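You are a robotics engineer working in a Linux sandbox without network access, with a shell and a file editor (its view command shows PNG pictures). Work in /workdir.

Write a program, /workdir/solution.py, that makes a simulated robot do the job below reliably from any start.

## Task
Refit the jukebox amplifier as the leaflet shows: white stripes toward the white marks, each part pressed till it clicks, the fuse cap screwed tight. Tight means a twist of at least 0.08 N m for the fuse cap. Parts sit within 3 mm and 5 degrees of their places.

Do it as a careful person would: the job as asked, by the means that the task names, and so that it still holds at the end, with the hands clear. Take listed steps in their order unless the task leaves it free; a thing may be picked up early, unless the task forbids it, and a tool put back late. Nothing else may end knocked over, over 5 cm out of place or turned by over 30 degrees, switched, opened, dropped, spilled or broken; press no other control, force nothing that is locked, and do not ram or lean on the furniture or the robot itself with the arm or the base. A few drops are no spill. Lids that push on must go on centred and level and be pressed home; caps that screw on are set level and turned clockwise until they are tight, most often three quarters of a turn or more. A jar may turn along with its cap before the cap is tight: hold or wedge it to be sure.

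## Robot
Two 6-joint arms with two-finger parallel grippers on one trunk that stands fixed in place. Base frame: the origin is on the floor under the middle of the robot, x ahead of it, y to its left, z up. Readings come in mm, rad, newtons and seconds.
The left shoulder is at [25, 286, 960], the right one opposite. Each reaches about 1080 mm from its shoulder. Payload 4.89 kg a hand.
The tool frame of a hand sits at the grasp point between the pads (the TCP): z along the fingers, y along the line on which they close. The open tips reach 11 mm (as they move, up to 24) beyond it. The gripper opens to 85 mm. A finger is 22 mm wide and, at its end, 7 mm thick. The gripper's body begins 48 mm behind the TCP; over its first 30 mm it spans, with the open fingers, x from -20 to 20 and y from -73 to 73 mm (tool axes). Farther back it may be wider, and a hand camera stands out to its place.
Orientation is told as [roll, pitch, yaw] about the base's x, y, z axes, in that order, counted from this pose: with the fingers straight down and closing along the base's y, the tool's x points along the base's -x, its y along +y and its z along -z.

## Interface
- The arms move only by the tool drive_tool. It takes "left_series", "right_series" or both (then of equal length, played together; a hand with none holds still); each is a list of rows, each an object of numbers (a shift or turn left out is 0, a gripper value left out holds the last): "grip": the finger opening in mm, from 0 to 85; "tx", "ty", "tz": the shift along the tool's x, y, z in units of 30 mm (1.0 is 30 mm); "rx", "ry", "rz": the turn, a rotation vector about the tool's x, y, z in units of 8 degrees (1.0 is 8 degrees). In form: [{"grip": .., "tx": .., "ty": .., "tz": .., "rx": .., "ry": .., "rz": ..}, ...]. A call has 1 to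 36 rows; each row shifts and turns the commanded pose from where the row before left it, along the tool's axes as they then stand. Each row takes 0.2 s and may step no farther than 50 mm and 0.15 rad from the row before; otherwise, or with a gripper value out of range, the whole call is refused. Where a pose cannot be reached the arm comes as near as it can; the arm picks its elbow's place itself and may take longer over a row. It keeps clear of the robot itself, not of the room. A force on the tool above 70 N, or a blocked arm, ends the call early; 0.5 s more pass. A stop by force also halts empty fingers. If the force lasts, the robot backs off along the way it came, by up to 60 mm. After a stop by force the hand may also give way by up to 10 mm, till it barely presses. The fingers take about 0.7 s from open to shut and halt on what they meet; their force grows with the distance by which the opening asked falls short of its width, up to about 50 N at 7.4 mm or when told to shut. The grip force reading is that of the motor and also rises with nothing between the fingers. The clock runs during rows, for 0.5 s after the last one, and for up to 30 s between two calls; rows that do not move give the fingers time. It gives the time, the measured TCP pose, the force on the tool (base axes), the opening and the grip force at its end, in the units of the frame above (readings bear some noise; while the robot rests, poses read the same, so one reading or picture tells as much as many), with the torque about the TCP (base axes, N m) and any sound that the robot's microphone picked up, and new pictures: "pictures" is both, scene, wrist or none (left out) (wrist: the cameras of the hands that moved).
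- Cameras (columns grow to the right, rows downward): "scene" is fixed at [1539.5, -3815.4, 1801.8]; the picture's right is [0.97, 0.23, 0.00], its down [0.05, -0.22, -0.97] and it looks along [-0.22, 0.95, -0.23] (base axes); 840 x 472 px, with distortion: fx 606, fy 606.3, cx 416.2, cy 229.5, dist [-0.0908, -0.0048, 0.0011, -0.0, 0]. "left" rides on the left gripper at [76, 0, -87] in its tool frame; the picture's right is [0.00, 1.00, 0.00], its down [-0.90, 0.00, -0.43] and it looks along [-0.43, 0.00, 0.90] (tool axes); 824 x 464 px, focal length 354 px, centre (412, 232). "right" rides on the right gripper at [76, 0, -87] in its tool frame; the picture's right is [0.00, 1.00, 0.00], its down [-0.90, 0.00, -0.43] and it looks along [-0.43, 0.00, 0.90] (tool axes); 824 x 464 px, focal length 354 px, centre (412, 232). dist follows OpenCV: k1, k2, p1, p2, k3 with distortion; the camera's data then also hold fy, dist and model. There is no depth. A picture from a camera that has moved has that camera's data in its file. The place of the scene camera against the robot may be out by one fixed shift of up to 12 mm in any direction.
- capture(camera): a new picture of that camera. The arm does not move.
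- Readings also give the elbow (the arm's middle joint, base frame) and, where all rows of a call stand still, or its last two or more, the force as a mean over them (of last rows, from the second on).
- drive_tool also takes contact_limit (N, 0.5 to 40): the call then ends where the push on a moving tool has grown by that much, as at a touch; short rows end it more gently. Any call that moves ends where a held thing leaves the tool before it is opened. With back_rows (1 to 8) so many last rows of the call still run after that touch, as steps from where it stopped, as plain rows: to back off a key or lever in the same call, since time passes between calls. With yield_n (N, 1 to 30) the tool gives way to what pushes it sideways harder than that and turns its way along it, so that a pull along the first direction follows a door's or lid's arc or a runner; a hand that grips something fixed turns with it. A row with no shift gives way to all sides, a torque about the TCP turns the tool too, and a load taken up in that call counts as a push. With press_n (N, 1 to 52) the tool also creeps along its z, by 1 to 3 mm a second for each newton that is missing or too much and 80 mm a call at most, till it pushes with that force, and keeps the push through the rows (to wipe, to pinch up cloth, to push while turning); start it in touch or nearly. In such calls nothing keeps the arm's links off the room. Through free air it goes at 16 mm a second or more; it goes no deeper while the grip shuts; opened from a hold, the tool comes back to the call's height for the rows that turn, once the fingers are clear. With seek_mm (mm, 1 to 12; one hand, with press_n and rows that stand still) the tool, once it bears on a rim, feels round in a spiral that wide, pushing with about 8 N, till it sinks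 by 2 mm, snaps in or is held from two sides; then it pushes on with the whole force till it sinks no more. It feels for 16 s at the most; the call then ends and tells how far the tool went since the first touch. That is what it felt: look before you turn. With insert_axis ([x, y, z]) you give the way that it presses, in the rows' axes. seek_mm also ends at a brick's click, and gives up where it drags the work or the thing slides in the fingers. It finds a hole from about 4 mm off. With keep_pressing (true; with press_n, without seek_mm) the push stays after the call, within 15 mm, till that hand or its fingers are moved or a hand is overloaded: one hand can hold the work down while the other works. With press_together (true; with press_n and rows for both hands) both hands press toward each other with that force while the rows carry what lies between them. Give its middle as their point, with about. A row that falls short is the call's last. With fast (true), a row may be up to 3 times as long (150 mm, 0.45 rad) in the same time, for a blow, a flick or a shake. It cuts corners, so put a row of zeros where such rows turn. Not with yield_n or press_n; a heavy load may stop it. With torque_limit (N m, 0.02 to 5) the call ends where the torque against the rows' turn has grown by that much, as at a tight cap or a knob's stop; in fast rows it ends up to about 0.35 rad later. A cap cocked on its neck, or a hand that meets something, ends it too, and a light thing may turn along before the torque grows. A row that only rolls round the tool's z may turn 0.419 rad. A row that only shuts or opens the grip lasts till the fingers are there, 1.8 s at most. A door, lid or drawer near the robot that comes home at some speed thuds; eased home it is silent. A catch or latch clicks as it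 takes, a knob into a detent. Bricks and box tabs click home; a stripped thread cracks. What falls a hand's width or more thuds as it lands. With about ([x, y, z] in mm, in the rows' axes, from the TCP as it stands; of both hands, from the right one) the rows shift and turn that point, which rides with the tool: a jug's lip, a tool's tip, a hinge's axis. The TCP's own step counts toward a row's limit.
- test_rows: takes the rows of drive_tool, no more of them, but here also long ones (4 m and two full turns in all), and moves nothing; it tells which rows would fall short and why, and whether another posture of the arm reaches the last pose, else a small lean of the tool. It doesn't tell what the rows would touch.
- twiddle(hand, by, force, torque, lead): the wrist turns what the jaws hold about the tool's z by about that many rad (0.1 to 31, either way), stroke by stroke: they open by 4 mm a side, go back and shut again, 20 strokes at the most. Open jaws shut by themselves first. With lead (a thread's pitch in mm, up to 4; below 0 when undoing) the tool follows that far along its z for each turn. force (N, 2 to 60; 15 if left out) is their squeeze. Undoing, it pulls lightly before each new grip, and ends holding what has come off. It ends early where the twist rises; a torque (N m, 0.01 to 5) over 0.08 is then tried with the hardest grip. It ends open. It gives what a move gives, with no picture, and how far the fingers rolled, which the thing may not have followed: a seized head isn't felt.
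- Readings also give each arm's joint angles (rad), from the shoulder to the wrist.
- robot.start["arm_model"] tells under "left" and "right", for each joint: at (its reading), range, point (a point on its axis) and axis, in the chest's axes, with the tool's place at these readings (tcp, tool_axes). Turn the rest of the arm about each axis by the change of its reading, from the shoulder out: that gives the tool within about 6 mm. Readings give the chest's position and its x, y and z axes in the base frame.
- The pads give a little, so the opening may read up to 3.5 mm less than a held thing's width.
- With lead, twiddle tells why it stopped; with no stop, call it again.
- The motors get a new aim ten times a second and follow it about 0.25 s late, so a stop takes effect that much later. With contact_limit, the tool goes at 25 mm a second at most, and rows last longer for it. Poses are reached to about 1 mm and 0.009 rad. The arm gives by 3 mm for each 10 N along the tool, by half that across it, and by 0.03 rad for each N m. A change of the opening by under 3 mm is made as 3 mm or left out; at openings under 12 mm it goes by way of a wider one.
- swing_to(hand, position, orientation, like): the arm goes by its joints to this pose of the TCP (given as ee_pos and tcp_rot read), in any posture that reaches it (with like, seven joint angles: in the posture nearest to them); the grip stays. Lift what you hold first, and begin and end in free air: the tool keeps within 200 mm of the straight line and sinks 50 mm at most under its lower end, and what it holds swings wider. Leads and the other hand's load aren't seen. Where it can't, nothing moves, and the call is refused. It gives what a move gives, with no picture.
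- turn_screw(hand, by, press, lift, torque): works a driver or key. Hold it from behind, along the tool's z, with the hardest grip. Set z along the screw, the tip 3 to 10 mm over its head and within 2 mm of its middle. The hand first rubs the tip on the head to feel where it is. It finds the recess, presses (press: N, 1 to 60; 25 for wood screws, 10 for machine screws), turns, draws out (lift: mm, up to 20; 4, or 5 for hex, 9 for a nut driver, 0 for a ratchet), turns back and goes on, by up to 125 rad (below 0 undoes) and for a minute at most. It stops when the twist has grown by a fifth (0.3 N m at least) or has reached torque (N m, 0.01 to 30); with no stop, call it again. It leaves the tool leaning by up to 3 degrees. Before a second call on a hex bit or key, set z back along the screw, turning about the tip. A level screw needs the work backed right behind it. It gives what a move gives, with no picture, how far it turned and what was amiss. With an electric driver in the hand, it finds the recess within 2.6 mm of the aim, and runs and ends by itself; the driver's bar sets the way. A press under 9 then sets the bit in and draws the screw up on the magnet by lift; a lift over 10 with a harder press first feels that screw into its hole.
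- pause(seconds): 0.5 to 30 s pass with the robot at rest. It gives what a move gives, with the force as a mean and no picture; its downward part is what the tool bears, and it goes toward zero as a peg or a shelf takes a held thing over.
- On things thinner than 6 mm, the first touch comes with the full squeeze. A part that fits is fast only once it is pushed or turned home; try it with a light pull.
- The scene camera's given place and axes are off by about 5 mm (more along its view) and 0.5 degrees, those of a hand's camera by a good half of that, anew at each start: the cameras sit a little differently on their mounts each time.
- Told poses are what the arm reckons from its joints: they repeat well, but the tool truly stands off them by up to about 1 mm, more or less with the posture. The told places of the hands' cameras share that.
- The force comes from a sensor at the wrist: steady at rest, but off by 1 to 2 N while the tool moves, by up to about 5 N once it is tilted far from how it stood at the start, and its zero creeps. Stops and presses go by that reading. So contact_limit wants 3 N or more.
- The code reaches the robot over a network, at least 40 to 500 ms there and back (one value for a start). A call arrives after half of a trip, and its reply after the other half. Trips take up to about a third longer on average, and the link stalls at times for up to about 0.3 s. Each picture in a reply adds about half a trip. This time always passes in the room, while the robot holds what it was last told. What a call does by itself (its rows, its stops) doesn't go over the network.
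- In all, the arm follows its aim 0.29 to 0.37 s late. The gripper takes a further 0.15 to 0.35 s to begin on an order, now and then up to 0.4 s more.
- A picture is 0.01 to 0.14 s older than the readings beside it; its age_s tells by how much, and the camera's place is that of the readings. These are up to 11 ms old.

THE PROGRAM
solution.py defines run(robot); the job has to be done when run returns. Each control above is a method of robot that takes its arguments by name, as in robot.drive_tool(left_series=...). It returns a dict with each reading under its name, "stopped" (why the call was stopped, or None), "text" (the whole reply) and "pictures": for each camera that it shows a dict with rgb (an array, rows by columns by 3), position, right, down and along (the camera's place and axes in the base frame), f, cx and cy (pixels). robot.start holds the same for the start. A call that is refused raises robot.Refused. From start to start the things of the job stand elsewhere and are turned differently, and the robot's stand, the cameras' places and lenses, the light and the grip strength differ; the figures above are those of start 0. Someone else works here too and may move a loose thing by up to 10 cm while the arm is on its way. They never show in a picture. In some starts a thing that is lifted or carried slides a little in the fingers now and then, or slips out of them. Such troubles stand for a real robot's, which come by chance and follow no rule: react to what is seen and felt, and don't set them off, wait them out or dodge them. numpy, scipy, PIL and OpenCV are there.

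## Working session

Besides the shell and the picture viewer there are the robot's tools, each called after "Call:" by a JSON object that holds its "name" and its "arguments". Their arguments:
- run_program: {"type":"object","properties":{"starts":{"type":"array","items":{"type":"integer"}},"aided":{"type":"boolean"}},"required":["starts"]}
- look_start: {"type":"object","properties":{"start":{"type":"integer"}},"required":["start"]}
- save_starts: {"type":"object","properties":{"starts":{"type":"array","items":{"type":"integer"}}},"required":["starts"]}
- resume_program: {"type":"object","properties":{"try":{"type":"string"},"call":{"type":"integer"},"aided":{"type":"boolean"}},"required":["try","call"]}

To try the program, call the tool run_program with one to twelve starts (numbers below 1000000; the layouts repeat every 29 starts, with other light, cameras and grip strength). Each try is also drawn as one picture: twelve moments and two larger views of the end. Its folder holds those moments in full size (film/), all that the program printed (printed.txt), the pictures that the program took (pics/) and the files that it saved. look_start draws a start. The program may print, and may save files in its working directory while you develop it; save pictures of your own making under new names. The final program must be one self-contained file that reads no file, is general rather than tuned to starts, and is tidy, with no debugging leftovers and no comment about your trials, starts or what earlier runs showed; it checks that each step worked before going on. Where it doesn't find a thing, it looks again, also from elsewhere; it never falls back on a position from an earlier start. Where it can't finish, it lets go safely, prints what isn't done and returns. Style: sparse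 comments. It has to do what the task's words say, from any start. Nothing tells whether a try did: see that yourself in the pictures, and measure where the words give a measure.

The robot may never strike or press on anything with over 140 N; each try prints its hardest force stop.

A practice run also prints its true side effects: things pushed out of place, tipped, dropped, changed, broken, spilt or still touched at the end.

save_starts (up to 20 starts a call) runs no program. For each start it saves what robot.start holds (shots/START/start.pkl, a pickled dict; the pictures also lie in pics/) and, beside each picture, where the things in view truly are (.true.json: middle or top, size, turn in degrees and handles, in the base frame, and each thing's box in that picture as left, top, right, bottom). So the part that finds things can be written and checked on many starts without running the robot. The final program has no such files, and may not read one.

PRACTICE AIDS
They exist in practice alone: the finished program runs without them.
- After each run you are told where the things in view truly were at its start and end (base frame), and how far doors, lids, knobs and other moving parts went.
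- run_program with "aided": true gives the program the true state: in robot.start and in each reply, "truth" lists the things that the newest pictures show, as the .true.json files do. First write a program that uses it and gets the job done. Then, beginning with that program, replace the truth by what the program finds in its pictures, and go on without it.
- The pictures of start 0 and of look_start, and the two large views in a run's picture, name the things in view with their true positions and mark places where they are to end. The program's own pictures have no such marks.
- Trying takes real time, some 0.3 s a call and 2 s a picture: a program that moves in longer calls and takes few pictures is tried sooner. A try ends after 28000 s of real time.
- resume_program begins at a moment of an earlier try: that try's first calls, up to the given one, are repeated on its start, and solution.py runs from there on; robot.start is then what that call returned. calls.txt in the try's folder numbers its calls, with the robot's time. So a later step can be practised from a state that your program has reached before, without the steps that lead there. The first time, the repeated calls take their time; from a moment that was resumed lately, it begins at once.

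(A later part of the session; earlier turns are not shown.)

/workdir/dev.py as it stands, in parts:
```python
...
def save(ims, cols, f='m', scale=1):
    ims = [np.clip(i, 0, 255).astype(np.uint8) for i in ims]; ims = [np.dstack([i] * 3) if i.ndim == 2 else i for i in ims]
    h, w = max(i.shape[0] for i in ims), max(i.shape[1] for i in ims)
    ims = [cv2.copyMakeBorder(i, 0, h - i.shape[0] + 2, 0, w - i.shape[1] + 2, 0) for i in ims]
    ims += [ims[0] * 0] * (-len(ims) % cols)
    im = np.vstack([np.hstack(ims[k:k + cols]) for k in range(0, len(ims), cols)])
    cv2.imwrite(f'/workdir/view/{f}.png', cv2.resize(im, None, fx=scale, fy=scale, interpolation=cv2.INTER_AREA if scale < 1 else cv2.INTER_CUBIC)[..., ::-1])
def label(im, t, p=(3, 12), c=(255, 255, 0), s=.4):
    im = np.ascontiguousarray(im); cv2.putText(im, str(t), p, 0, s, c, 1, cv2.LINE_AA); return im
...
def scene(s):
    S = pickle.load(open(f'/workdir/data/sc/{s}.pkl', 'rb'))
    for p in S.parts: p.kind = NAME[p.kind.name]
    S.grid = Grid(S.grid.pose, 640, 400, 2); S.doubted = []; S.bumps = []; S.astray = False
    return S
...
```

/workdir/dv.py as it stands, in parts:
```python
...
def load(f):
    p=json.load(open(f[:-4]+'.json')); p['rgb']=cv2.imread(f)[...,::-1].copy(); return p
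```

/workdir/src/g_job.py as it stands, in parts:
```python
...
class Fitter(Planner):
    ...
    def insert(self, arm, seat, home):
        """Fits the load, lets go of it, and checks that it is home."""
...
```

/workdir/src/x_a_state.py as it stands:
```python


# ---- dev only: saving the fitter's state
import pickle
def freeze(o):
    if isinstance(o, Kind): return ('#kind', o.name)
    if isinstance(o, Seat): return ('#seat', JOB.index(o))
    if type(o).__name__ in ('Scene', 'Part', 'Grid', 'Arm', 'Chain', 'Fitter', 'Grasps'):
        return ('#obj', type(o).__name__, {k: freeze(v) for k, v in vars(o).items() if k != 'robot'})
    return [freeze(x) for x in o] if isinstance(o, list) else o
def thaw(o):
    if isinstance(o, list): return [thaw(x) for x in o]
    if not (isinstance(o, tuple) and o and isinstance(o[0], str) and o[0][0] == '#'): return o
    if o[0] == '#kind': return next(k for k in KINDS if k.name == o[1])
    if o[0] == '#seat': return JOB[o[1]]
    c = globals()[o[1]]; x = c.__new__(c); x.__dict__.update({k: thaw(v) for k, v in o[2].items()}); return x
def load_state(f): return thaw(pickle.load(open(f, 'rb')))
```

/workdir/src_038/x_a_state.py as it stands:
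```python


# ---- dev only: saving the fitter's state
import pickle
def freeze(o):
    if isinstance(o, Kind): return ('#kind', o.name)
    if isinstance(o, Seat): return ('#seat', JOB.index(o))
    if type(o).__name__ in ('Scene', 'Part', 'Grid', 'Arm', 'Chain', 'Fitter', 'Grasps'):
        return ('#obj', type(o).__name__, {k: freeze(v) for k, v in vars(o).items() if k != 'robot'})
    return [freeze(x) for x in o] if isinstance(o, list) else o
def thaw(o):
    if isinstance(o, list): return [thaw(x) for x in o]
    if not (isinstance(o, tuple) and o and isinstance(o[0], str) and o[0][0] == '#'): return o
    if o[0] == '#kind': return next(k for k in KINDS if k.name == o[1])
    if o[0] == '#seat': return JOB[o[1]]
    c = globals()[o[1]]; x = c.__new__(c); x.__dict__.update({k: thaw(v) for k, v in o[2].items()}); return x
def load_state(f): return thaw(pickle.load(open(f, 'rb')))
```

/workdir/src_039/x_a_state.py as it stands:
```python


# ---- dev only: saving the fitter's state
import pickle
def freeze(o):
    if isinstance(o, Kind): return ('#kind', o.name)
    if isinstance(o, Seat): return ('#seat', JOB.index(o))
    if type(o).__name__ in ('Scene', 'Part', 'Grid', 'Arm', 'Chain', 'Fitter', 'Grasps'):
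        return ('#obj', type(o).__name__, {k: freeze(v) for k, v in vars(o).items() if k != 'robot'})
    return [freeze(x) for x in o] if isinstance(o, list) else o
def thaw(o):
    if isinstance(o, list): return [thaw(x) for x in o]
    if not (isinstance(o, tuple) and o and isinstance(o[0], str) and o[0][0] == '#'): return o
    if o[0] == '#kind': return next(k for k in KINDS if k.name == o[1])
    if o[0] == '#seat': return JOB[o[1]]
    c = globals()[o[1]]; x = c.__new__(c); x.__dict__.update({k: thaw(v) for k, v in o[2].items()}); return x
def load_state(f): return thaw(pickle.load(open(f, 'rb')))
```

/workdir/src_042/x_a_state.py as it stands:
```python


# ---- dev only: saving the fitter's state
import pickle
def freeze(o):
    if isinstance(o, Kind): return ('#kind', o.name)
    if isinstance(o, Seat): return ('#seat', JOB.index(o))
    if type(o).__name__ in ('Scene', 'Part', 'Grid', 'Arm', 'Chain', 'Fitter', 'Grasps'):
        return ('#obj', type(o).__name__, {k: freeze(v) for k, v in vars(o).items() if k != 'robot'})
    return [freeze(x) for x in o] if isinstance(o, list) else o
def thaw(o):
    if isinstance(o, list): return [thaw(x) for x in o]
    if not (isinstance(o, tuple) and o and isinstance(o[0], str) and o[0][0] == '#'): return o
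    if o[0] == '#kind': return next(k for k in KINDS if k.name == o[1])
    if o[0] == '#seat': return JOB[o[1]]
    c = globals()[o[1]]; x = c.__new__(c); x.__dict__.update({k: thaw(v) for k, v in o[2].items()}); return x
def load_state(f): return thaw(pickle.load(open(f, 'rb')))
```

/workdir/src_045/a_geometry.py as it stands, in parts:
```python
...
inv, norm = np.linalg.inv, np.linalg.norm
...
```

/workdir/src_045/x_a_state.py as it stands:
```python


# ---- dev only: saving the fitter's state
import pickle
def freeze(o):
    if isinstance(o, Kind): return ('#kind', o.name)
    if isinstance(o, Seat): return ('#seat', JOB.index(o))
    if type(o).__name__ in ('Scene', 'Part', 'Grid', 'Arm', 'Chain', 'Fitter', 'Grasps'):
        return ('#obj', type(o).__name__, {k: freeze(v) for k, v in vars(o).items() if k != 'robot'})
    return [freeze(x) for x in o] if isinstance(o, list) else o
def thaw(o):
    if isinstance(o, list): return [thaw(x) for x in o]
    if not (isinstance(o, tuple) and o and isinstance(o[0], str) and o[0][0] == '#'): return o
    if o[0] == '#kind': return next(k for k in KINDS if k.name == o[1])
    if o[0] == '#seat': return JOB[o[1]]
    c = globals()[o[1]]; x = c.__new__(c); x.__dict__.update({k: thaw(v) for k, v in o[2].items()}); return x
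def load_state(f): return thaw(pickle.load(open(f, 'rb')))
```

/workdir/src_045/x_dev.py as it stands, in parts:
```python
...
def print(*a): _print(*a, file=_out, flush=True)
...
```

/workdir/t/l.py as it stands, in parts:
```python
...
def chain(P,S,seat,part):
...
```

```bash
cd /workdir && cat src/d3_scene.py src/d4_held.py
```

```text
# ---------------------------------------------------------------- the scene

CLUTTER_TOP = 26
LIKELY = 0.3    # the rating from which a part counts as seen


def rectangle(x, y, half_x, half_y):
    outside = np.maximum(np.abs(x) - half_x, np.abs(y) - half_y)
    return (outside < 0) * (outside > -40) - 1.0 * ((outside > 0) & (outside < 25))


def footprint(kind, upright):
    """The pattern, in the layers of Scene.layers, of a part that rests at the origin with its top toward x."""
    def pattern(x, y):
        z, step = x + kind.length / 2, np.hypot(x[0, 1] - x[0, 0], y[0, 1] - y[0, 0])
        depth = np.minimum(kind.radius(z) - np.abs(y), kind.length / 2 - np.abs(x))
        if upright:
            depth = kind.girth - np.hypot(x, y)
        gx, gy = slope(np.clip(np.float32(depth / step), -0.7, 0.7))
        edges = np.array([gx * gx - gy * gy, 2 * gx * gy]) * (z > kind.pins - 8 * upright - 2)
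        zones = np.array([(depth > 0) & (kind.zone(z) == k) for k in range(len(kind.zones))])
        zones = zones / zones.sum((1, 2), keepdims=True) ** 0.5
        ring = (depth < -3) & (depth > -9)
        return [0.25 * ring / ring.sum(), *(1.5 * edges / np.hypot(*edges).sum()), *(zones / zones.sum())]
    return pattern


def lying(kind, place):
    """The pose of a part that lies with its middle over place, its top toward that frame's x."""
    return place @ shift(z=kind.girth) @ turn(y=np.pi / 2) @ shift(z=-kind.length / 2)


def overlap(a, b):
    return gap_to_balls(a.balls(), b.balls()) < -0.6 * min(a.kind.girth, b.kind.girth)


class Scene:
    """What is known of the table and the things on it."""

    def __init__(self):
        self.table, self.chassis, self.block = USUAL_TABLE, None, None
        self.grid = self.bare = self.top = self.clutter = None
        self.leaflets, self.parts, self.fitted = [], [], []
        self.doubted = []       # parts that could not be picked up
        self.bumps = []         # places where the fingers met something
        self.astray = False     # whether the next part may have been left in its seat or dropped

    def bench(self):
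        """The chassis frame, turned so that its y points away from the robot."""
        return self.chassis @ turn(z=np.pi * (self.chassis[:2, 1] @ self.chassis[:2, 3] < 0))

    def wanted(self, kind):
        return sum(seat.kind is kind for seat in JOB if seat not in self.fitted)

    def found(self, kind):
        return [part for part in self.parts if part.kind is kind]

    def seated(self, seat):
        return Part(seat.kind, self.chassis @ seat.pose(), (seat.mouth - seat.z) * (seat.kind in (BULB, FUSE)))

    def next_seat(self):
        return JOB[len(self.fitted)]

    def in_seat(self, part):
        return norm(part.centre - self.seated(self.next_seat()).centre) < 10

    # What stands in the way

    def platforms(self):
        """The chassis box and the valve block."""
        boxes = ((self.chassis, (150, 95, DECK / 2)), (self.block, (93, 85.5, BLOCK_TOP / 2)))
        return [Solid(pose @ shift(z=half[2]), half) for pose, half in boxes if pose is not None]

    def furniture(self):
        if self.grid is None:
            return [Solid(shift(900, 0, self.table), (650, 1500, 268))]
        solids = deck_solids(self.chassis) + [s for pose in self.leaflets for s in leaflet_solids(pose)]
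        return self.platforms() + solids + solids_of(map(self.seated, self.fitted))

    def loose_gaps(self, balls, ignore=()):
        gaps = gap_to_solids(balls, solids_of(part for part in self.parts if part not in ignore))
        if self.clutter is None:
            return gaps
        aside = sample(self.clutter, self.grid.cells(balls[..., :3]))
        above = balls[..., 2] - self.table - CLUTTER_TOP
        away = np.where((aside > 0) & (above > 0), np.hypot(aside, above), np.maximum(aside, above))
        return np.minimum(gaps, (away - balls[..., 3]).min(-1))

    def in_sight(self, eyes, point):
        """Whether no furniture stands between each eye and the point."""
        steps = np.arange(18, 300, 8)
        ray = point + unit(eyes - point)[..., None, :] * steps[:, None]
        beyond = steps > norm(eyes - point, axis=-1)[..., None]
        return gap_to_solids(np.concatenate([ray, -1000.0 * beyond[..., None]], -1), self.furniture(), 3) > 2

    # The map

    def covered(self, solids, margin):
        mask = np.zeros(self.grid.shape, np.uint8)
        for solid in solids:
            cv2.fillConvexPoly(mask, cv2.convexHull(np.int32(self.grid.cells(solid.points()) + 0.5)), 1)
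        return cv2.dilate(mask, disc(margin / self.grid.step)) > 0

    def distance_from(self, mask):
        return np.float32(ndimage.distance_transform_edt(~mask) * self.grid.step)

    def map_clutter(self):
        """Notes how far each cell lies from things on the table that are neither parts nor furniture."""
        known = self.covered(self.furniture(), 10) | self.covered(solids_of(self.parts), 4)
        things = cv2.morphologyEx(np.uint8(self.top & ~self.bare & ~known), cv2.MORPH_OPEN, disc(3)) > 0
        self.clutter = self.distance_from(things) - self.distance_from(~things) + 1

    def bare_pixels(self, view):
        """The plain patches of a picture that lie on what is known to be bare table."""
        patch = view.flatten(view.plain, self.grid, 0, cv2.INTER_NEAREST).ravel()
        count = view.plain.max() + 1
        good = np.bincount(patch, self.bare.ravel(), count) > 0.3 * np.bincount(patch, None, count) + 80
        return good[view.plain] & (view.plain > 0)

    def lay_out(self, views, chassis):
        """Maps the bare table, the leaflets and the block round the chassis."""
        self.chassis, self.table = chassis, chassis[2, 3]
        grid = self.grid = Grid(self.bench() @ shift(100, -20), 640, 400, 2)
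        agreed = np.uint8(grid.vote(views, 0, lambda view: view.plain > 0) > 0.9)
        _, patches, sizes, _ = cv2.connectedComponentsWithStats(cv2.morphologyEx(agreed, cv2.MORPH_OPEN, disc(3)))
        self.bare = (patches > 0) & (sizes[patches, 4] * grid.step ** 2 > 20000)
        if not self.bare.any():
            raise Failed('the table does not show')
        shown = grid.vote(views, 0, lambda view: 1) > 0.5
        self.bare = shown & (grid.vote(views, 0, self.bare_pixels) > -0.9)
        sure = cv2.morphologyEx(agreed & self.bare, cv2.MORPH_OPEN, disc(3))
        self.top = cv2.fillConvexPoly(0 * sure, cv2.convexHull(cv2.findNonZero(sure)), 1) > 0

        behind = grid.y > 190
        yaws = np.arange(-12, 13, 1.5) * DEG
        match, yaw = grid.search([shown - 2.0 * self.bare], lambda x, y: rectangle(x, y, 212, 98), 260, yaws)
        self.leaflets = []
        for _ in range(2):
            self.leaflets.append(grid.peak(np.where(behind, match, -np.inf), yaw)[0])
            behind = behind & (grid.distance(self.leaflets[-1][:3, 3]) > 420)
        self.find_block(views)
        self.map_clutter()

    def find_block(self, views):
        def top(x, y):
            pattern = rectangle(x, y, 92.5, 85)
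            for hole_x, hole_y, radius, _ in itertools.chain(*BLOCK_HOLES.values()):
                pattern[np.hypot(x - hole_x, y - hole_y) < radius] = -3
            return pattern / np.abs(pattern).sum()

        match, yaw = self.grid.search([self.grid.vote(views, BLOCK_TOP, wooden)], top, 160, circle(60))
        pose, _ = self.grid.peak(np.where(self.top, match, -np.inf), yaw)
        close, yaws = Grid(pose, 180, 180, 1), np.arange(-5, 5.1, 0.5) * DEG
        pose, match = close.peak(*close.search([close.vote(views, BLOCK_TOP, wooden)], top, 130, yaws))
        if match > 0.45:
            self.block = pose

    def refresh(self, views, point):
        """Brings the map round a point up to date."""
        near, shown, bare = self.grid.distance(point) < 130, True, False
        for view in views:
            view.set_bare(self.bare_pixels(view))
            shown &= view.flatten(view.unhidden(self.furniture(), self.table), self.grid) > 0.99
            bare |= view.flatten(view.bare, self.grid) > 0
        self.bare = np.where(near, bare | self.bare & ~shown, self.bare)

    def remove(self, part):
        self.parts.remove(part)
        self.doubted, self.astray = [other for other in self.doubted if other is not part], True
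        self.bare |= self.covered(part.solids(), 4)

    # The parts

    def layers(self, views, kind, level, height):
        """Maps at a height over the table: of bare table, of edges by their direction, and of a kind's materials."""
        grid, fine = self.grid, Grid(self.grid.pose, self.grid.x.max(), self.grid.y.max(), self.grid.step / 2)
        bare, sums, total = 0, np.zeros((2 + len(kind.zones), *grid.shape), np.float32), 1e-3
        solids = [solid for solid in self.furniture() if solid.points()[:, 2].max() > self.table + level + 1]
        for view in views:
            eye = view.camera[:3, 3]
            above = float(eye[2] - self.table - height)
            weight = (above ** 2 * 300 / (grid.distance(eye) ** 2 + above ** 2) ** 1.5) ** 4
            weight *= view.flatten(view.unhidden(solids, self.table + height), grid, height)
            gx, gy = slope(view.flatten(view.tone[..., 0], fine, height))
            edges = [cv2.pyrDown(e / (gx * gx + gy * gy + 0.04 ** 2)) for e in (gx * gx - gy * gy, 2 * gx * gy)]
            tone = view.flatten(view.against_table(), grid, height)
            sums += weight * np.array(edges + [likeness(tone, name) for _, name in kind.zones])
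            bare, total = np.maximum(bare, view.flatten(view.bare, grid, height) * (weight > 1e-3)), total + weight
        return [bare, *(sums[:2] / total), *(sums[2:] / total * (1 - bare))]

    def propose(self, views, kind, upright, level, where, spare=2):
        """Yields the parts that the pictures suggest, resting at a level on the cells that where marks."""
        layers = self.layers(views, kind, level, level + (kind.length if upright else kind.girth))
        match, yaw = self.grid.search(layers, footprint(kind, upright), max(kind.length / 2, kind.girth) + 14,
                                      [0] if upright else circle(36))
        match[~where] = 0
        for _ in range(self.wanted(kind) + spare):
            place, best = self.grid.peak(match, yaw)
            if best < (0.6 if level else 1):
                break
            match[self.grid.distance(place[:3, 3]) < 0.2 * kind.length + kind.girth] = 0
            place = shift(z=level) @ place
            yield Part(kind, place if upright else lying(kind, place))

    def rate(self, views, part, sides=()):
        """Refits a resting part, either way round, in the nearest views that show it, and rates it from 0 to 1."""
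        kind, points = part.kind, part.balls()[:, :3]
        views = [view for view in views
                 if view.read(view.clear, points).mean() > 0.8 and self.in_sight(view.camera[:3, 3], part.centre)]
        views = sorted(views, key=lambda view: norm(view.camera[:3, 3] - part.centre))[:3]
        if not views:
            return 0
        two_way = kind is SHIELD or part.lies and kind in (SMALL, COVER, KNOB, FUSE_CAP)
        ways = [part.pose] + [part.turned_over()] * two_way
        spread = (3, 0.1, 1.5) if part.lies else (2.5, 0.02, 0.7)
        fits = [fit_part(kind, views, pose, spread, part.sunk) for pose in ways]
        if part.lies:
            fits += [fit_part(kind, views, frame(side * np.cross(UP, pose[:3, 2])) @ pose, (1.2, 0.06, 0.8))
                     for pose, _ in fits for side in sides]
        part.pose, edges = max(fits, key=lambda fit: fit[1] + 0.08 * right_way_round(kind, views, fit[0]))
        return edges * (0.7 if part.sunk else colour_match(part, views) ** 0.5)

    def still_there(self, view, part):
        """Rates from 0 to 1 how well one more view shows a part where it was seen."""
        view.set_bare(self.bare_pixels(view))
        pose, edges = fit_part(part.kind, [view], part.pose, (0.8, 0.012, 0.3), part.sunk)
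        return edges * (0.7 if part.sunk else colour_match(Part(part.kind, pose), [view]) ** 0.5)

    def find_parts(self, views):
        """Takes stock of the parts that are not fitted yet."""
        for view in views:
            view.set_bare(self.bare_pixels(view))
        table = (self.distance_from(self.top) < 20) & ~self.bare & ~self.covered(self.furniture(), 4)
        self.parts, passed_over = [], []

        def accept(guesses):
            rated = [(self.rate(views, part), part) for part in guesses]
            for rating, part in sorted(rated, key=lambda r: -r[0] * (r[1].kind.length * r[1].kind.girth) ** 0.25):
                if any(p.kind is part.kind and norm(p.centre - part.centre) < 8 for p in self.doubted):
                    passed_over.append(part)
                elif rating > LIKELY and part.kind in missing() and not any(overlap(part, p) for p in self.parts):
                    self.parts.append(part)

        def missing():
            return [kind for kind in KINDS if len(self.found(kind)) < self.wanted(kind)]

        home = self.seated(self.next_seat())
        if self.astray:
            accept(Part(home.kind, shift(z=z) @ home.pose, max(home.sunk - z, 0)) for z in (0, 3, 6))
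        holes = [Part(kind, self.block @ shift(x, y, z), BLOCK_TOP - z) for kind in missing()
                 for x, y, _, z in BLOCK_HOLES.get(kind, ()) if self.block is not None]
        for guesses in (holes, []):
            accept(guesses + [part for kind in missing() if kind is not FUSE
                              for part in self.propose(views, kind, kind.flat, 0, table)])
            table &= ~self.covered(solids_of(self.parts), 2)
        if not self.found(home.kind) and home.kind is not FUSE:
            accept(self.propose(views, home.kind, home.kind.flat, 0, table, 24))
        if not self.found(home.kind) and self.astray:
            accept(self.strays(views, home.kind, table))
        if not self.found(home.kind):
            self.doubted = []
            accept(passed_over)
        self.map_clutter()

    def strays(self, views, kind, table):
        """Yields guesses for a part that has fallen."""
        for view in views:
            view.bare = view.bare | cv2.morphologyEx(np.uint8(green(view) | wooden(view)), cv2.MORPH_OPEN, disc(4))
        taken = self.covered(self.furniture()[len(self.platforms()):], 4)
        tops = [(2 * box.half[2], (self.distance_from(~self.covered([box], 0)) > 12) & ~taken)
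                for box in self.platforms()]
        for level, where in [(0, table)] + tops:
            for upright in (False, True) if kind in (KNOB, FUSE_CAP, COVER, SHIELD) else (False,):
                yield from self.propose(views, kind, upright, level, where, 4)


# ---------------------------------------------------------------- a part in the hand

def centred(pose, kind):
    """A part's pose in the tool frame, as the shutting fingers leave it."""
    middle = shift(z=kind.length / 2)
    axis = pose[:3, 2]
    settled = unit(axis * ([0, 1, 0] if abs(axis[1]) > 0.8 else [1, 0, 1]))
    return frame((pose @ middle)[:3, 3] * [1, 0, 1], (turn(*np.cross(axis, settled)) @ pose)[:3, :3]) @ inv(middle)


def fit_in_hand(arm, views, pose, leeway):
    """Refits the pose of a load that may have slid by about leeway; gives it and how well it fits."""
    pivot = frame(Part(arm.load.kind, pose).centre)

    def in_hand(x):
        return shift(*x[:3]) @ pivot @ turn(*x[3:6]) @ inv(pivot) @ pose

    def place(x, view):
        return shift(*x[6:] * (view.hand != arm.name)) @ view.tools[arm.name] @ in_hand(x)

    x, score = fit_outline(arm.load.kind, views, place, [leeway, 0.3, leeway, 0.01, leeway / 40, 0.01, 1, 1, 1])
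    return in_hand(x), score


def edge_points(arm, views, pose):
    """How many points of the load's outline the views would show."""
    count = 0
    for view in views:
        place = view.tools[arm.name] @ pose
        points, _ = outline(arm.load.kind, apply(inv(place), view.camera[:3, 3]))
        count += (view.read(view.clear, apply(place, points)) > 0.99).sum()
    return count


def evidence(arm, views, fit):
    return (fit[1] - 0.2) * edge_points(arm, views, fit[0])


def search_in_hand(arm, views):
    starts = shift(*combos((-6, 0, 6), (0,), (-6, 0, 6))) @ arm.load.pose
    fits = [fit_in_hand(arm, views, start, 3.5) for start in starts]
    return fit_in_hand(arm, views, max(fits, key=lambda fit: evidence(arm, views, fit))[0], 1.5)


def fit_held(arm, views):
    """Brings the pose of an arm's load up to date, and tells how well it fits; 0 if too little of it shows."""
    best, far = fit_in_hand(arm, views, arm.load.pose, 2.8), search_in_hand(arm, views)
    if (far[1] > best[1] + 0.06 and evidence(arm, views, far) > 1.1 * evidence(arm, views, best)
            and edge_points(arm, views, far[0]) >= 70):
        best = far
    if edge_points(arm, views, best[0]) < 50:
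        return 0
    arm.load.pose, score = best
    return score


def has_slid(arm, view):
    """Whether the hand's own camera shows its load clearly better somewhere else."""
    (pose, there), (_, here) = search_in_hand(arm, [view]), fit_in_hand(arm, [view], arm.load.pose, 1)
    sight = unit(arm.load.centre - EYE[:3, 3])
    across = norm(np.cross(Part(arm.load.kind, pose).centre - arm.load.centre, sight))
    return here > 0 and there > here + 0.1 and across > 2


def base_band(view, pose, x, y):
    """The brightness of a keyed part's base at places (x, y) in its frame."""
    points = vector(x, y, 0)[:, None] + np.arange(14, 25)[:, None] * UP
    return np.median(view.read(np.float32(view.rgb.mean(2)), apply(pose, points)), axis=1)


def round_base(view, pose, angles):
    return np.log(base_band(view, pose, 16.8 * np.cos(angles), 16.8 * np.sin(angles)) + 12)


def facing_camera(arm, view):
    """The load's frame, turned toward the camera and centred between the edges of its base; and that turn."""
    held = view.tools[arm.name] @ arm.load.pose
    facing = np.arctan2(*apply(inv(held), view.camera[:3, 3])[1::-1])
    held, across = held @ turn(z=facing), np.arange(-22, 22, 0.1)
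    edge = np.abs(ndimage.gaussian_filter1d(base_band(view, held, 0, across), 3, order=1))
    middle, half = combos(np.arange(-4, 4, 0.05), np.arange(15.6, 16.7, 0.1))
    middle = middle[(np.interp(middle - half, across, edge) * np.interp(middle + half, across, edge)).argmax()]
    return held @ shift(y=middle), facing


def find_stripe(arm, views):
    """The azimuth of the load's stripe. Glints stay put from view to view as it rolls, and the stripe does not."""
    angles = np.arange(-55, 56) * DEG
    poses, facing = zip(*[facing_camera(arm, view) for view in views])
    light = np.array([round_base(view, pose, angles) for view, pose in zip(views, poses)])
    rise = ndimage.uniform_filter1d(light - np.median(light, axis=0), 13) * np.cos(angles)
    k, i = np.unravel_index(rise.argmax(), rise.shape)
    return facing[k] + angles[i]


def centre_stripe(view, pose):
    """The azimuth of the middle of a stripe that lies near the x of a pose, by its two sharp edges; or None."""
    angles = np.arange(-36, 36.1, 0.25) * DEG
    light = round_base(view, pose, angles)
    step = np.exp(light[12:]) - np.exp(light[:-12])
    first, width = combos(np.arange(len(step) - 88), np.arange(48, 88))
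    k = (np.sqrt(np.maximum(step[first], 0) * np.maximum(-step[first + width], 0))).argmax()
    rise, fall = first[k] + 6, first[k] + width[k] + 6
    shown = light[rise + 8:fall - 8].mean() - light[[rise - 6, fall + 6]].min() > 0.5
    return (angles[rise] + angles[fall]) / 2 if shown else None


def seated_stripe(part, view):
    """The same for a part in its socket."""
    x, y, z = unit(apply(inv(part.pose), view.camera[:3, 3]) - [16, 0, 19])
    if z > np.cos(15 * DEG) or abs(np.arctan2(y, x)) > 55 * DEG:
        return None
    offset, _ = fit_outline(part.kind, [view], lambda x, _: shift(*x) @ part.pose, [0.6, 0.6, 0.5])
    return centre_stripe(view, shift(*offset) @ part.pose)
```

```bash
cd /workdir && cat > t/p.py <<'EOF'
from dev import *
import sys
def pics(run):
    out=[]
    for f in sorted(glob.glob(f'/workdir/runs/{run}/pics/*.json'), key=lambda f:(int(os.path.basename(f).split('_')[0]),f)):
        if 'scene' in f: continue
        j=json.load(open(f)); n,h=os.path.basename(f)[:-5].split('_'); out.append((int(n),h,j,f[:-4]+'png'))
    return out
if __name__=='__main__':
    run,a,b=sys.argv[1],int(sys.argv[2]),int(sys.argv[3])
    for n,h,j,f in pics(run):
        if a<=n<=b:
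            p,al=np.array(j['position']),np.array(j['along'])
            print(n,h[0],p.round(),'->',(p+al*(740-p[2])/al[2])[:2].round())
EOF
./py t/p.py 046_start208 230 560 | paste - - 
```

```text
231 r [ 864. -190.  993.] -> [645. -58.]	234 r [ 864. -190.  993.] -> [645. -58.]
235 l [ 664. -117.  952.] -> [ 987. -149.]	238 l [ 753.   95. 1010.] -> [819. 207.]
250 l [661.  35. 892.] -> [543.  81.]	252 l [504. 125. 892.] -> [621.  80.]
255 l [518. 112. 910.] -> [586.  79.]	266 r [477.   9. 925.] -> [654. 199.]
268 r [477.   9. 925.] -> [654. 199.]	269 l [498. 221. 910.] -> [548.  18.]
276 l [ 688.   81. 1019.] -> [721. 207.]	291 l [ 864.   69. 1009.] -> [821.  47.]
294 l [ 772.   62. 1009.] -> [776. 107.]	296 l [752. 231. 957.] -> [656. 148.]
298 l [661.  75. 958.] -> [766. 228.]	304 r [1018.  -96.  903.] -> [1027. -174.]
307 r [1005. -229.  890.] -> [1027. -129.]	314 l [ 861.   66. 1008.] -> [831.  98.]
316 l [ 773.   62. 1008.] -> [759. 104.]	318 l [ 642.  294. 1129.] -> [586. 248.]
321 r [ 481.  106. 1130.] -> [455.  50.]	323 r [ 657.  -42. 1129.] -> [609. -84.]
325 r [ 607.  -52. 1032.] -> [ 779. -227.]	328 r [ 922.  -37. 1122.] -> [938. -49.]
330 r [1021. -148. 1103.] -> [1111. -196.]	332 r [1002. -331. 1130.] -> [ 961. -380.]
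334 r [1014.  -36.  890.] -> [1071. -103.]	337 r [1048. -160.  890.] -> [1065.  -71.]
343 l [ 862.   69. 1009.] -> [832.  98.]	345 l [ 774.   64. 1009.] -> [759. 104.]
347 l [ 597.  232. 1122.] -> [586. 246.]	349 l [678.  88. 981.] -> [ 776. -222.]
352 r [ 409.  -12. 1103.] -> [453.  45.]	354 r [ 586. -159. 1103.] -> [606. -89.]
356 r [ 916. -123. 1103.] -> [936. -53.]	358 r [1040. -219. 1103.] -> [1112. -198.]
361 r [ 938. -455. 1103.] -> [ 960. -384.]	364 r [1041. -261.  890.] -> [1064. -160.]
366 r [1042. -105.  889.] -> [1064. -205.]	369 r [ 927. -176.  824.] -> [1082. -183.]
377 r [734. -42. 980.] -> [612. 100.]	378 l [ 554.   78. 1005.] -> [763. -64.]
388 r [775. 156. 955.] -> [587. 201.]	390 r [775. 156. 955.] -> [587. 201.]
391 l [562. 170. 904.] -> [849. 216.]	395 l [ 949.   23. 1045.] -> [917.  54.]
409 r [ 703. -240.  889.] -> [ 802. -218.]	414 r [ 860. -150.  890.] -> [ 753. -224.]
418 r [ 732. -209.  916.] -> [ 766. -200.]	428 r [660. -12. 884.] -> [563. 141.]
429 l [418. 117. 918.] -> [655.  25.]	438 l [586. 168. 927.] -> [ 641. -118.]
439 r [ 639. -155.  879.] -> [  7087. -63098.]	450 l [967.  96. 972.] -> [ 919. -324.]
452 l [967.  96. 972.] -> [ 919. -323.]	453 r [ 987. -144.  969.] -> [996. 166.]
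460 r [ 904.  120. 1045.] -> [877.  78.]	475 l [ 861.   67. 1009.] -> [831.  97.]
477 l [ 772.   63. 1009.] -> [758. 104.]	479 l [ 640.  295. 1129.] -> [587. 249.]
481 l [676.  87. 981.] -> [ 772. -221.]	485 r [ 480.  106. 1130.] -> [455.  49.]
487 r [ 657.  -42. 1129.] -> [608. -85.]	489 r [ 922.  -38. 1122.] -> [937. -49.]
491 r [1020. -147. 1103.] -> [1111. -196.]	493 r [1002. -331. 1129.] -> [ 961. -380.]
496 r [1015.  -36.  889.] -> [1071. -103.]	498 r [1047. -160.  889.] -> [1069. -105.]
501 l [ 861.   66. 1009.] -> [831.  97.]	503 l [ 772.   62. 1009.] -> [758. 103.]
505 l [ 597.  232. 1122.] -> [586. 247.]	507 l [677.  88. 981.] -> [ 773. -221.]
510 r [ 410.  -10. 1103.] -> [452.  46.]	512 r [ 586. -159. 1103.] -> [606. -86.]
514 r [ 916. -123. 1103.] -> [936. -50.]	516 r [1039. -219. 1103.] -> [1111. -199.]
518 r [ 938. -455. 1104.] -> [ 958. -383.]	521 r [1015.  -35.  890.] -> [1072. -102.]
523 r [1048. -158.  890.] -> [1070. -103.]	526 l [ 861.   67. 1008.] -> [831.  97.]
528 l [ 772.   63. 1009.] -> [758. 104.]	530 l [ 553.  239. 1102.] -> [426.  63.]
532 l [ 708.  423. 1102.] -> [582. 247.]	534 l [ 728.   90. 1102.] -> [600. -85.]
536 l [678.  88. 981.] -> [ 773. -221.]	538 l [ 916.  126. 1102.] -> [934. -46.]
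544 r [1021. -147. 1103.] -> [1111. -196.]	546 r [ 971. -265. 1122.] -> [ 959. -379.]
550 l [870. 174. 972.] -> [779.  77.]	552 l [793.  42. 960.] -> [858. 210.]
554 l [579. 290. 889.] -> [533. 334.]	557 l [423. 380. 890.] -> [537. 336.]
```

```bash
cd /workdir && cat > t/q.py <<'EOF'
from dev import *
sys.path.insert(0,'t')
from p import pics
run=sys.argv[1]; want=[int(x) for x in sys.argv[3:]]
ims=[label(cv2.imread(f)[...,::-1].copy(),f'{n}{h[0]}',(5,22),s=.8) for n,h,j,f in pics(run) if n in want]
save(ims,int(sys.argv[2]),scale=.75)
EOF
./py t/q.py 046_start208 2 17 20 304 307 334 337 496 498
```

```text
(no output)
```

View /workdir/view/m.png

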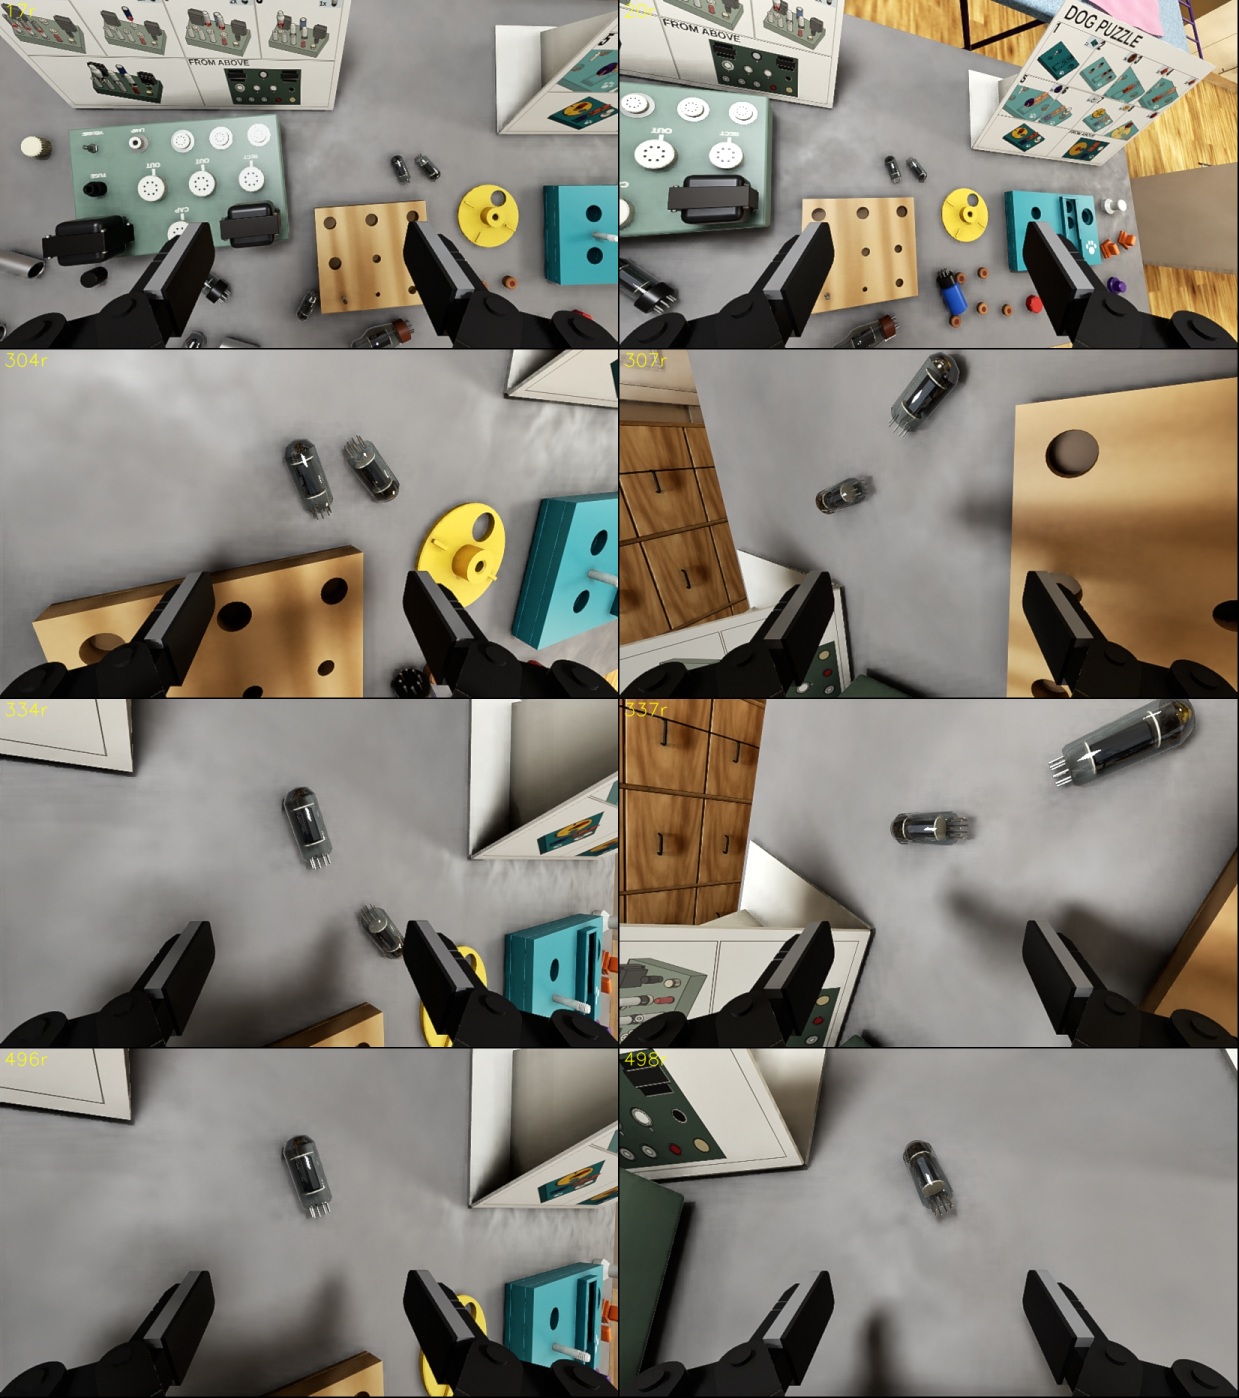

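```bash
cd /workdir && cat > t/r.py <<'EOF'
from dev import *
sys.path.insert(0,'t')
from p import pics
P={n:j for n,h,j,f in pics('046_start208')}
def at(n,x,y,z=740.3):
    j=P[n]; d=np.array(j['along'])+np.array(j['right'])*(x-j['cx'])/j['f']+np.array(j['down'])*(y-j['cy'])/j['f']
    p=np.array(j['position']); return p+d*(z-p[2])/d[2]
for n,x,y in ((496,297/.75,(1137-1048)/.75),(496,318/.75,(1217-1048)/.75),(498,(918-620)/.75,(1142-1048)/.75),(498,(942-620)/.75,(1217-1048)/.75),(304,297/.75,(440-349)/.75),(304,320/.75,(518-349)/.75)):
    p=at(n,x,y); print(n,p,norm(p[:2]-[60,-420]),norm(p[:2]-[60,420]))
f=load_state('runs/042_start34/state_0247_fit.pkl')[0]
for a in f.arms: print(a.chain.base)
print(f.scene.table)
S=pickle.load(open('shots/0/start.pkl','rb')) if os.path.exists('shots/0/start.pkl') else None
print(S and S['arm_model']['right'])
EOF
./py t/r.py; cat runs/046_start206/calls.txt | head -3; ./py t/p.py 046_start206 700 900 | paste - -
```

```text
496 [1102.05  -58.62  740.3 ] 1102.9393596651335 1146.712738160378
496 [1077.65 -105.02  740.3 ] 1065.2825308938081 1145.1029015339116
498 [1104.93  -58.05  740.3 ] 1105.8448412728676 1149.0929250755685
498 [1076.48 -108.47  740.3 ] 1063.1480708448742 1145.6488594183293
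304 [1059.63 -129.63  740.3 ] 1040.9540567436618 1140.7712117319406
304 [1035.11 -177.09  740.3 ] 1004.9154434842269 1143.398949866637
[ 60.2 420.  960. ]
[  60.2 -420.   960. ]
731.2000521131881
{'at': [-0.05166, 0.01972, 0.0, 1.92283, 1.9422, 1.57149, -0.05114], 'range': [[-2.96706, 2.96706], [-1.65806, 1.95477], [0.0, 0.0], [0.03491, 2.86234], [-1.15192, 4.76475], [-2.96706, 2.96706], [-3.05433, 3.05433]], 'point': [[60.0, -420.0, 0.0], [67.1, -282.2, 0.0], [67.1, -282.2, 0.0], [68.8, -413.4, 424.9], [433.5, -432.3, 282.5], [440.0, -305.5, 282.5], [539.9, -310.7, 182.5]], 'axis': [[0.0, 0.0, 1.0], [0.0516, 0.9987, 0.0], [0.0, 0.0, 0.0], [0.0516, 0.9987, 0.0], [-0.0516, -0.9987, 0.0], [-0.9987, 0.0516, 0.0004], [-0.0005, -0.0007, -1.0]], 'slides': [False, False, False, False, False, False, False], 'tcp': [539.8, -310.8, 40.4], 'tool_axes': [[-1.0, 0.0005, 0.0005], [0.0005, 1.0, -0.0007], [-0.0005, -0.0007, -1.0]]}
1 4.4 s drive_tool
2 9.0 s drive_tool
3 9.1 s capture
701 r [ 980. -173.  897.] -> [1007.  -80.]	708 l [ 666.  188. 1011.] -> [669. 231.]
710 l [ 753.  189. 1011.] -> [740. 230.]	712 l [ 555.  331. 1123.] -> [547. 347.]
716 r [ 362.   92. 1104.] -> [407. 147.]	718 r [ 536.  -62. 1105.] -> [557.  12.]
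720 r [ 517.  -89. 1033.] -> [ 723. -139.]	722 r [ 866.  -32. 1105.] -> [888.  40.]
724 r [ 987. -132. 1105.] -> [1060. -111.]	726 r [ 882. -364. 1105.] -> [ 904. -293.]
729 l [743. 146. 976.] -> [815. 328.]	731 l [833. 302. 976.] -> [719. 136.]
735 r [1062. -151.  932.] -> [1101.   -7.]	738 r [1016.  -11.  957.] -> [1116.  -43.]
741 l [ 666.  188. 1010.] -> [669. 231.]	743 l [ 753.  189. 1010.] -> [740. 231.]
745 l [ 507.  341. 1104.] -> [385. 166.]	747 l [ 631.  463. 1123.] -> [544. 347.]
749 l [ 679.  189. 1104.] -> [557.  12.]	751 l [ 677.   92. 1073.] -> [ 728. -132.]
753 l [ 938.  236. 1105.] -> [886.  43.]	756 r [ 968.  -59. 1104.] -> [1060. -109.]
758 r [ 953. -164. 1124.] -> [ 902. -291.]	761 l [742. 145. 976.] -> [815. 327.]
763 l [833. 302. 977.] -> [720. 136.]	767 r [1061. -153.  932.] -> [1100.   -8.]
770 r [1016.  -12.  958.] -> [1115.  -46.]	774 l [ 665.  188. 1011.] -> [669. 233.]
776 l [ 752.  190. 1011.] -> [739. 232.]	781 l [ 439.  221. 1131.] -> [385. 168.]
783 l [ 600.  392. 1130.] -> [545. 346.]	785 l [ 678.   89. 1072.] -> [ 725. -131.]
790 l [ 934.   95. 1130.] -> [876.  68.]	796 r [ 604.   58. 1131.] -> [580.   0.]
798 r [ 988. -132. 1104.] -> [1060. -112.]	800 r [ 946. -241. 1131.] -> [ 903. -290.]
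806 l [742. 144. 975.] -> [812. 326.]	809 l [831. 301. 975.] -> [718. 134.]
813 r [1060. -153.  932.] -> [1100.  -10.]	819 r [1016.  -11.  958.] -> [1115.  -44.]
825 l [ 664.  187. 1010.] -> [666. 230.]	827 l [ 751.  188. 1011.] -> [737. 229.]
829 l [ 554.  330. 1124.] -> [544. 347.]	835 r [ 363.   91. 1105.] -> [406. 149.]
837 r [ 536.  -61. 1105.] -> [558.  12.]	839 r [ 518.  -88. 1034.] -> [ 725. -137.]
845 r [ 867.  -32. 1104.] -> [887.  40.]	847 r [ 987. -131. 1104.] -> [1059. -111.]
849 r [ 881. -364. 1104.] -> [ 902. -292.]	852 l [741. 144. 976.] -> [813. 326.]
854 l [832. 301. 976.] -> [717. 133.]	857 r [1060. -150.  932.] -> [1100.   -5.]
860 r [1015.  -10.  957.] -> [1114.  -42.]	863 l [ 664.  187. 1011.] -> [667. 230.]
865 l [ 752.  188. 1011.] -> [738. 229.]	867 l [ 506.  339. 1104.] -> [382. 163.]
869 l [ 630.  462. 1124.] -> [542. 346.]	875 l [ 680.  188. 1103.] -> [555.  11.]
877 l [ 678.   90. 1073.] -> [ 728. -134.]	879 l [ 939.  236. 1103.] -> [886.  43.]
885 r [ 969.  -60. 1104.] -> [1059. -108.]	887 r [ 953. -165. 1124.] -> [ 902. -290.]
893 l [741. 144. 975.] -> [812. 327.]	895 l [831. 301. 976.] -> [718. 134.]
```

```bash
cd /workdir && grep -h -B3 -A1 "slipped out" runs/0{33,34,38,39,42,45}_*/trace.txt | grep -E "^ +#|slipped" | cut -c1-170 | head -80; grep -c "slipped out" runs/0{33,34,38,39,42,45}_*/trace.txt runs/046_*/printed.txt | grep -v ":0" | paste -s
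```

```text
   #185 r {'contact_limit': 3.5} z 838.2 F [0.2, 0.7, 0.3] w 9.7    the force on the tool changed by as much as 
   #191 r {'press_n': 10, 'seek_mm': 4} z 832.6 F [-0.4, 0.1, -0.5] w 0.0  [-3.2, 0.8, -5.5] stopped in row 5 (right hand): the held thing left the tool; the commanded po
pilot bulb: the part slipped out
   #686 r {'contact_limit': 6} z 763.6 F [-2.2, -1.4, -0.8] w 42.1    the force on the tool changed by as much as 
   #688 r {} z 798.2 F [-1.8, -1.5, -1.4] w 0.0   stopped in row 5 (right hand): the held thing left the tool; the commanded pose is now the measured one
capacitor: the part slipped out
   #64 r {} z 837.2 F [-0.1, 0.5, -1.1] w 0.0   stopped in row 6 (right hand): the held thing left the tool; the commanded pose is now the measured one
pilot bulb: the part slipped out
   #749 r {} z 792.7 F [-0.5, 0.6, 2.4] w 0.0   stopped in row 7 (right hand): the force on the tool passed its limit at 70 N (the readings are from after the stop); the 
tall valve: the part slipped out
   #107 l {} z 841.0 F [-2.4, -2.2, -2.3] w 0.0 thud  stopped in row 1 (right hand): the held thing left the tool; the commanded pose is now the measured one
pilot bulb: the part slipped out
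   #372 r {} z 795.0 F [0.6, -1.0, 0.0] w 0.0   stopped in row 5 (right hand): the held thing left the tool; the commanded pose is now the measured one
small valve: the part slipped out
   #721 r {} z 798.6 F [1.3, 0.9, -0.4] w 0.0   stopped in row 5 (right hand): the held thing left the tool; the commanded pose is now the measured one
output valve: the part slipped out
   #565 r {'contact_limit': 6} z 866.2 F [-1.2, -0.5, -1.6] w 43.2   stopped in row 2 (left hand): the held thing left the tool; the commanded pose is now the measured on
valve shield: the part slipped out
   #566 l {} z 1109.5 F [0.1, 1.0, -0.5] w 0.0 thud  None
   #300 ASTRAY left [ -1.3  -2.7 -16.7] 0.011 q [0.15, 0.55, 1.64, 2.18, 1.58, 0.9] [-0.76, -0.36, 1.95, 1.59, 1.57, -0.76]
   #301 l {} z 922.9 F [-0.5, -1.2, 1.3] w 0.0   stopped in row 4 (left hand): the held thing left the tool; the commanded pose is now the measured one
fuse cap: the part slipped out
   #483 ASTRAY left [ -1.5  -0.1 -15.1] 0.036 q [0.14, 0.55, 1.68, 2.21, 1.57, 0.64] [-0.76, -0.36, 1.94, 1.59, 1.57, -0.76]
   #484 l {} z 918.8 F [1.0, -1.6, -1.5] w 0.0 thud   the held thing left the tool; the commanded 
fuse cap: the part slipped out
   #485 l {} z 1108.8 F [-0.1, -1.9, 0.8] w 0.0 thud, thud, thud  None
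   #262 r {} z 888.0 F [0.7, -0.9, -0.4] w 0.0   stopped in row 5 (right hand): the held thing left the tool; the commanded pose is now the measured one
small valve: the part slipped out
   #151 l {'contact_limit': 3.5} z 838.1 F [0.1, 0.3, 0.3] w 0.0    the force on the tool changed by as much as 
pilot bulb: the part slipped out
   #84 r {'contact_limit': 3.5} z 836.9 F [0.7, -0.7, 0.8] w 0.0   stopped in row 6 (right hand): the force on the tool changed by as much as was asked; the commanded pos
pilot bulb: the part slipped out
runs/033_start15/trace.txt:1	runs/034_start11/trace.txt:1	runs/034_start24/trace.txt:1	runs/034_start7/trace.txt:1	runs/038_start24/trace.txt:1	runs/038_start39/trace.txt:1	runs/038_start41/trace.txt:1	runs/039_start46/trace.txt:1	runs/039_start62/trace.txt:2	runs/042_start34/trace.txt:1	runs/042_start60/trace.txt:1	runs/045_start53/trace.txt:1	runs/046_start206/printed.txt:1
```

```bash
cd /workdir && ./py t/p.py 046_start206 640 712 | paste - - ; sed -n 670,712p runs/046_start206/calls.txt | paste - - - -
```

```text
649 r [1015. -201.  897.] -> [984. -94.]	652 r [971. -32. 897.] -> [ 994. -138.]
655 r [ 978. -170.  897.] -> [1006.  -79.]	666 l [ 665.  188. 1010.] -> [667. 231.]
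668 l [ 752.  188. 1011.] -> [738. 229.]	671 l [ 438.  222. 1130.] -> [386. 167.]
673 l [ 598.  394. 1130.] -> [545. 348.]	675 l [ 678.   90. 1073.] -> [ 728. -132.]
677 l [ 933.   96. 1130.] -> [875.  66.]	684 r [ 604.   57. 1132.] -> [581.  -0.]
689 r [ 988. -132. 1105.] -> [1060. -111.]	691 r [ 946. -241. 1131.] -> [ 905. -289.]
694 r [1015. -199.  897.] -> [983. -91.]	697 r [970. -31. 898.] -> [ 993. -137.]
701 r [ 980. -173.  897.] -> [1007.  -80.]	708 l [ 666.  188. 1011.] -> [669. 231.]
710 l [ 753.  189. 1011.] -> [740. 230.]	712 l [ 555.  331. 1123.] -> [547. 347.]
670 1578.2 s capture	671 1581.2 s drive_tool	672 1581.2 s capture	673 1588.8 s drive_tool
674 1592.7 s drive_tool	675 1592.8 s capture	676 1599.9 s drive_tool	677 1600.0 s capture
678 1617.8 s drive_tool	679 1623.7 s drive_tool	680 1623.7 s capture	681 1631.6 s drive_tool
682 1633.1 s drive_tool	683 1633.1 s capture	684 1639.9 s drive_tool	685 1643.5 s drive_tool
686 1643.6 s capture	687 1645.3 s drive_tool	688 1645.3 s capture	689 1655.8 s drive_tool
690 1655.8 s capture	691 1657.7 s drive_tool	692 1657.8 s capture	693 1660.3 s drive_tool
694 1660.3 s capture	695 1662.1 s drive_tool	696 1662.1 s capture	697 1664.4 s drive_tool
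698 1664.5 s capture	699 1669.2 s drive_tool	700 1674.3 s drive_tool	701 1674.3 s capture
702 1676.2 s drive_tool	703 1676.3 s capture	704 1682.9 s drive_tool	705 1686.8 s drive_tool
706 1686.8 s capture	707 1693.9 s drive_tool	708 1694.0 s capture	709 1728.2 s drive_tool
710 1734.2 s drive_tool	711 1734.3 s capture	712 1742.2 s drive_tool	
```

```bash
cd /workdir && ./py t/q.py 046_start206 2 652 655 697 701 735 738
```

```text
(no output)
```

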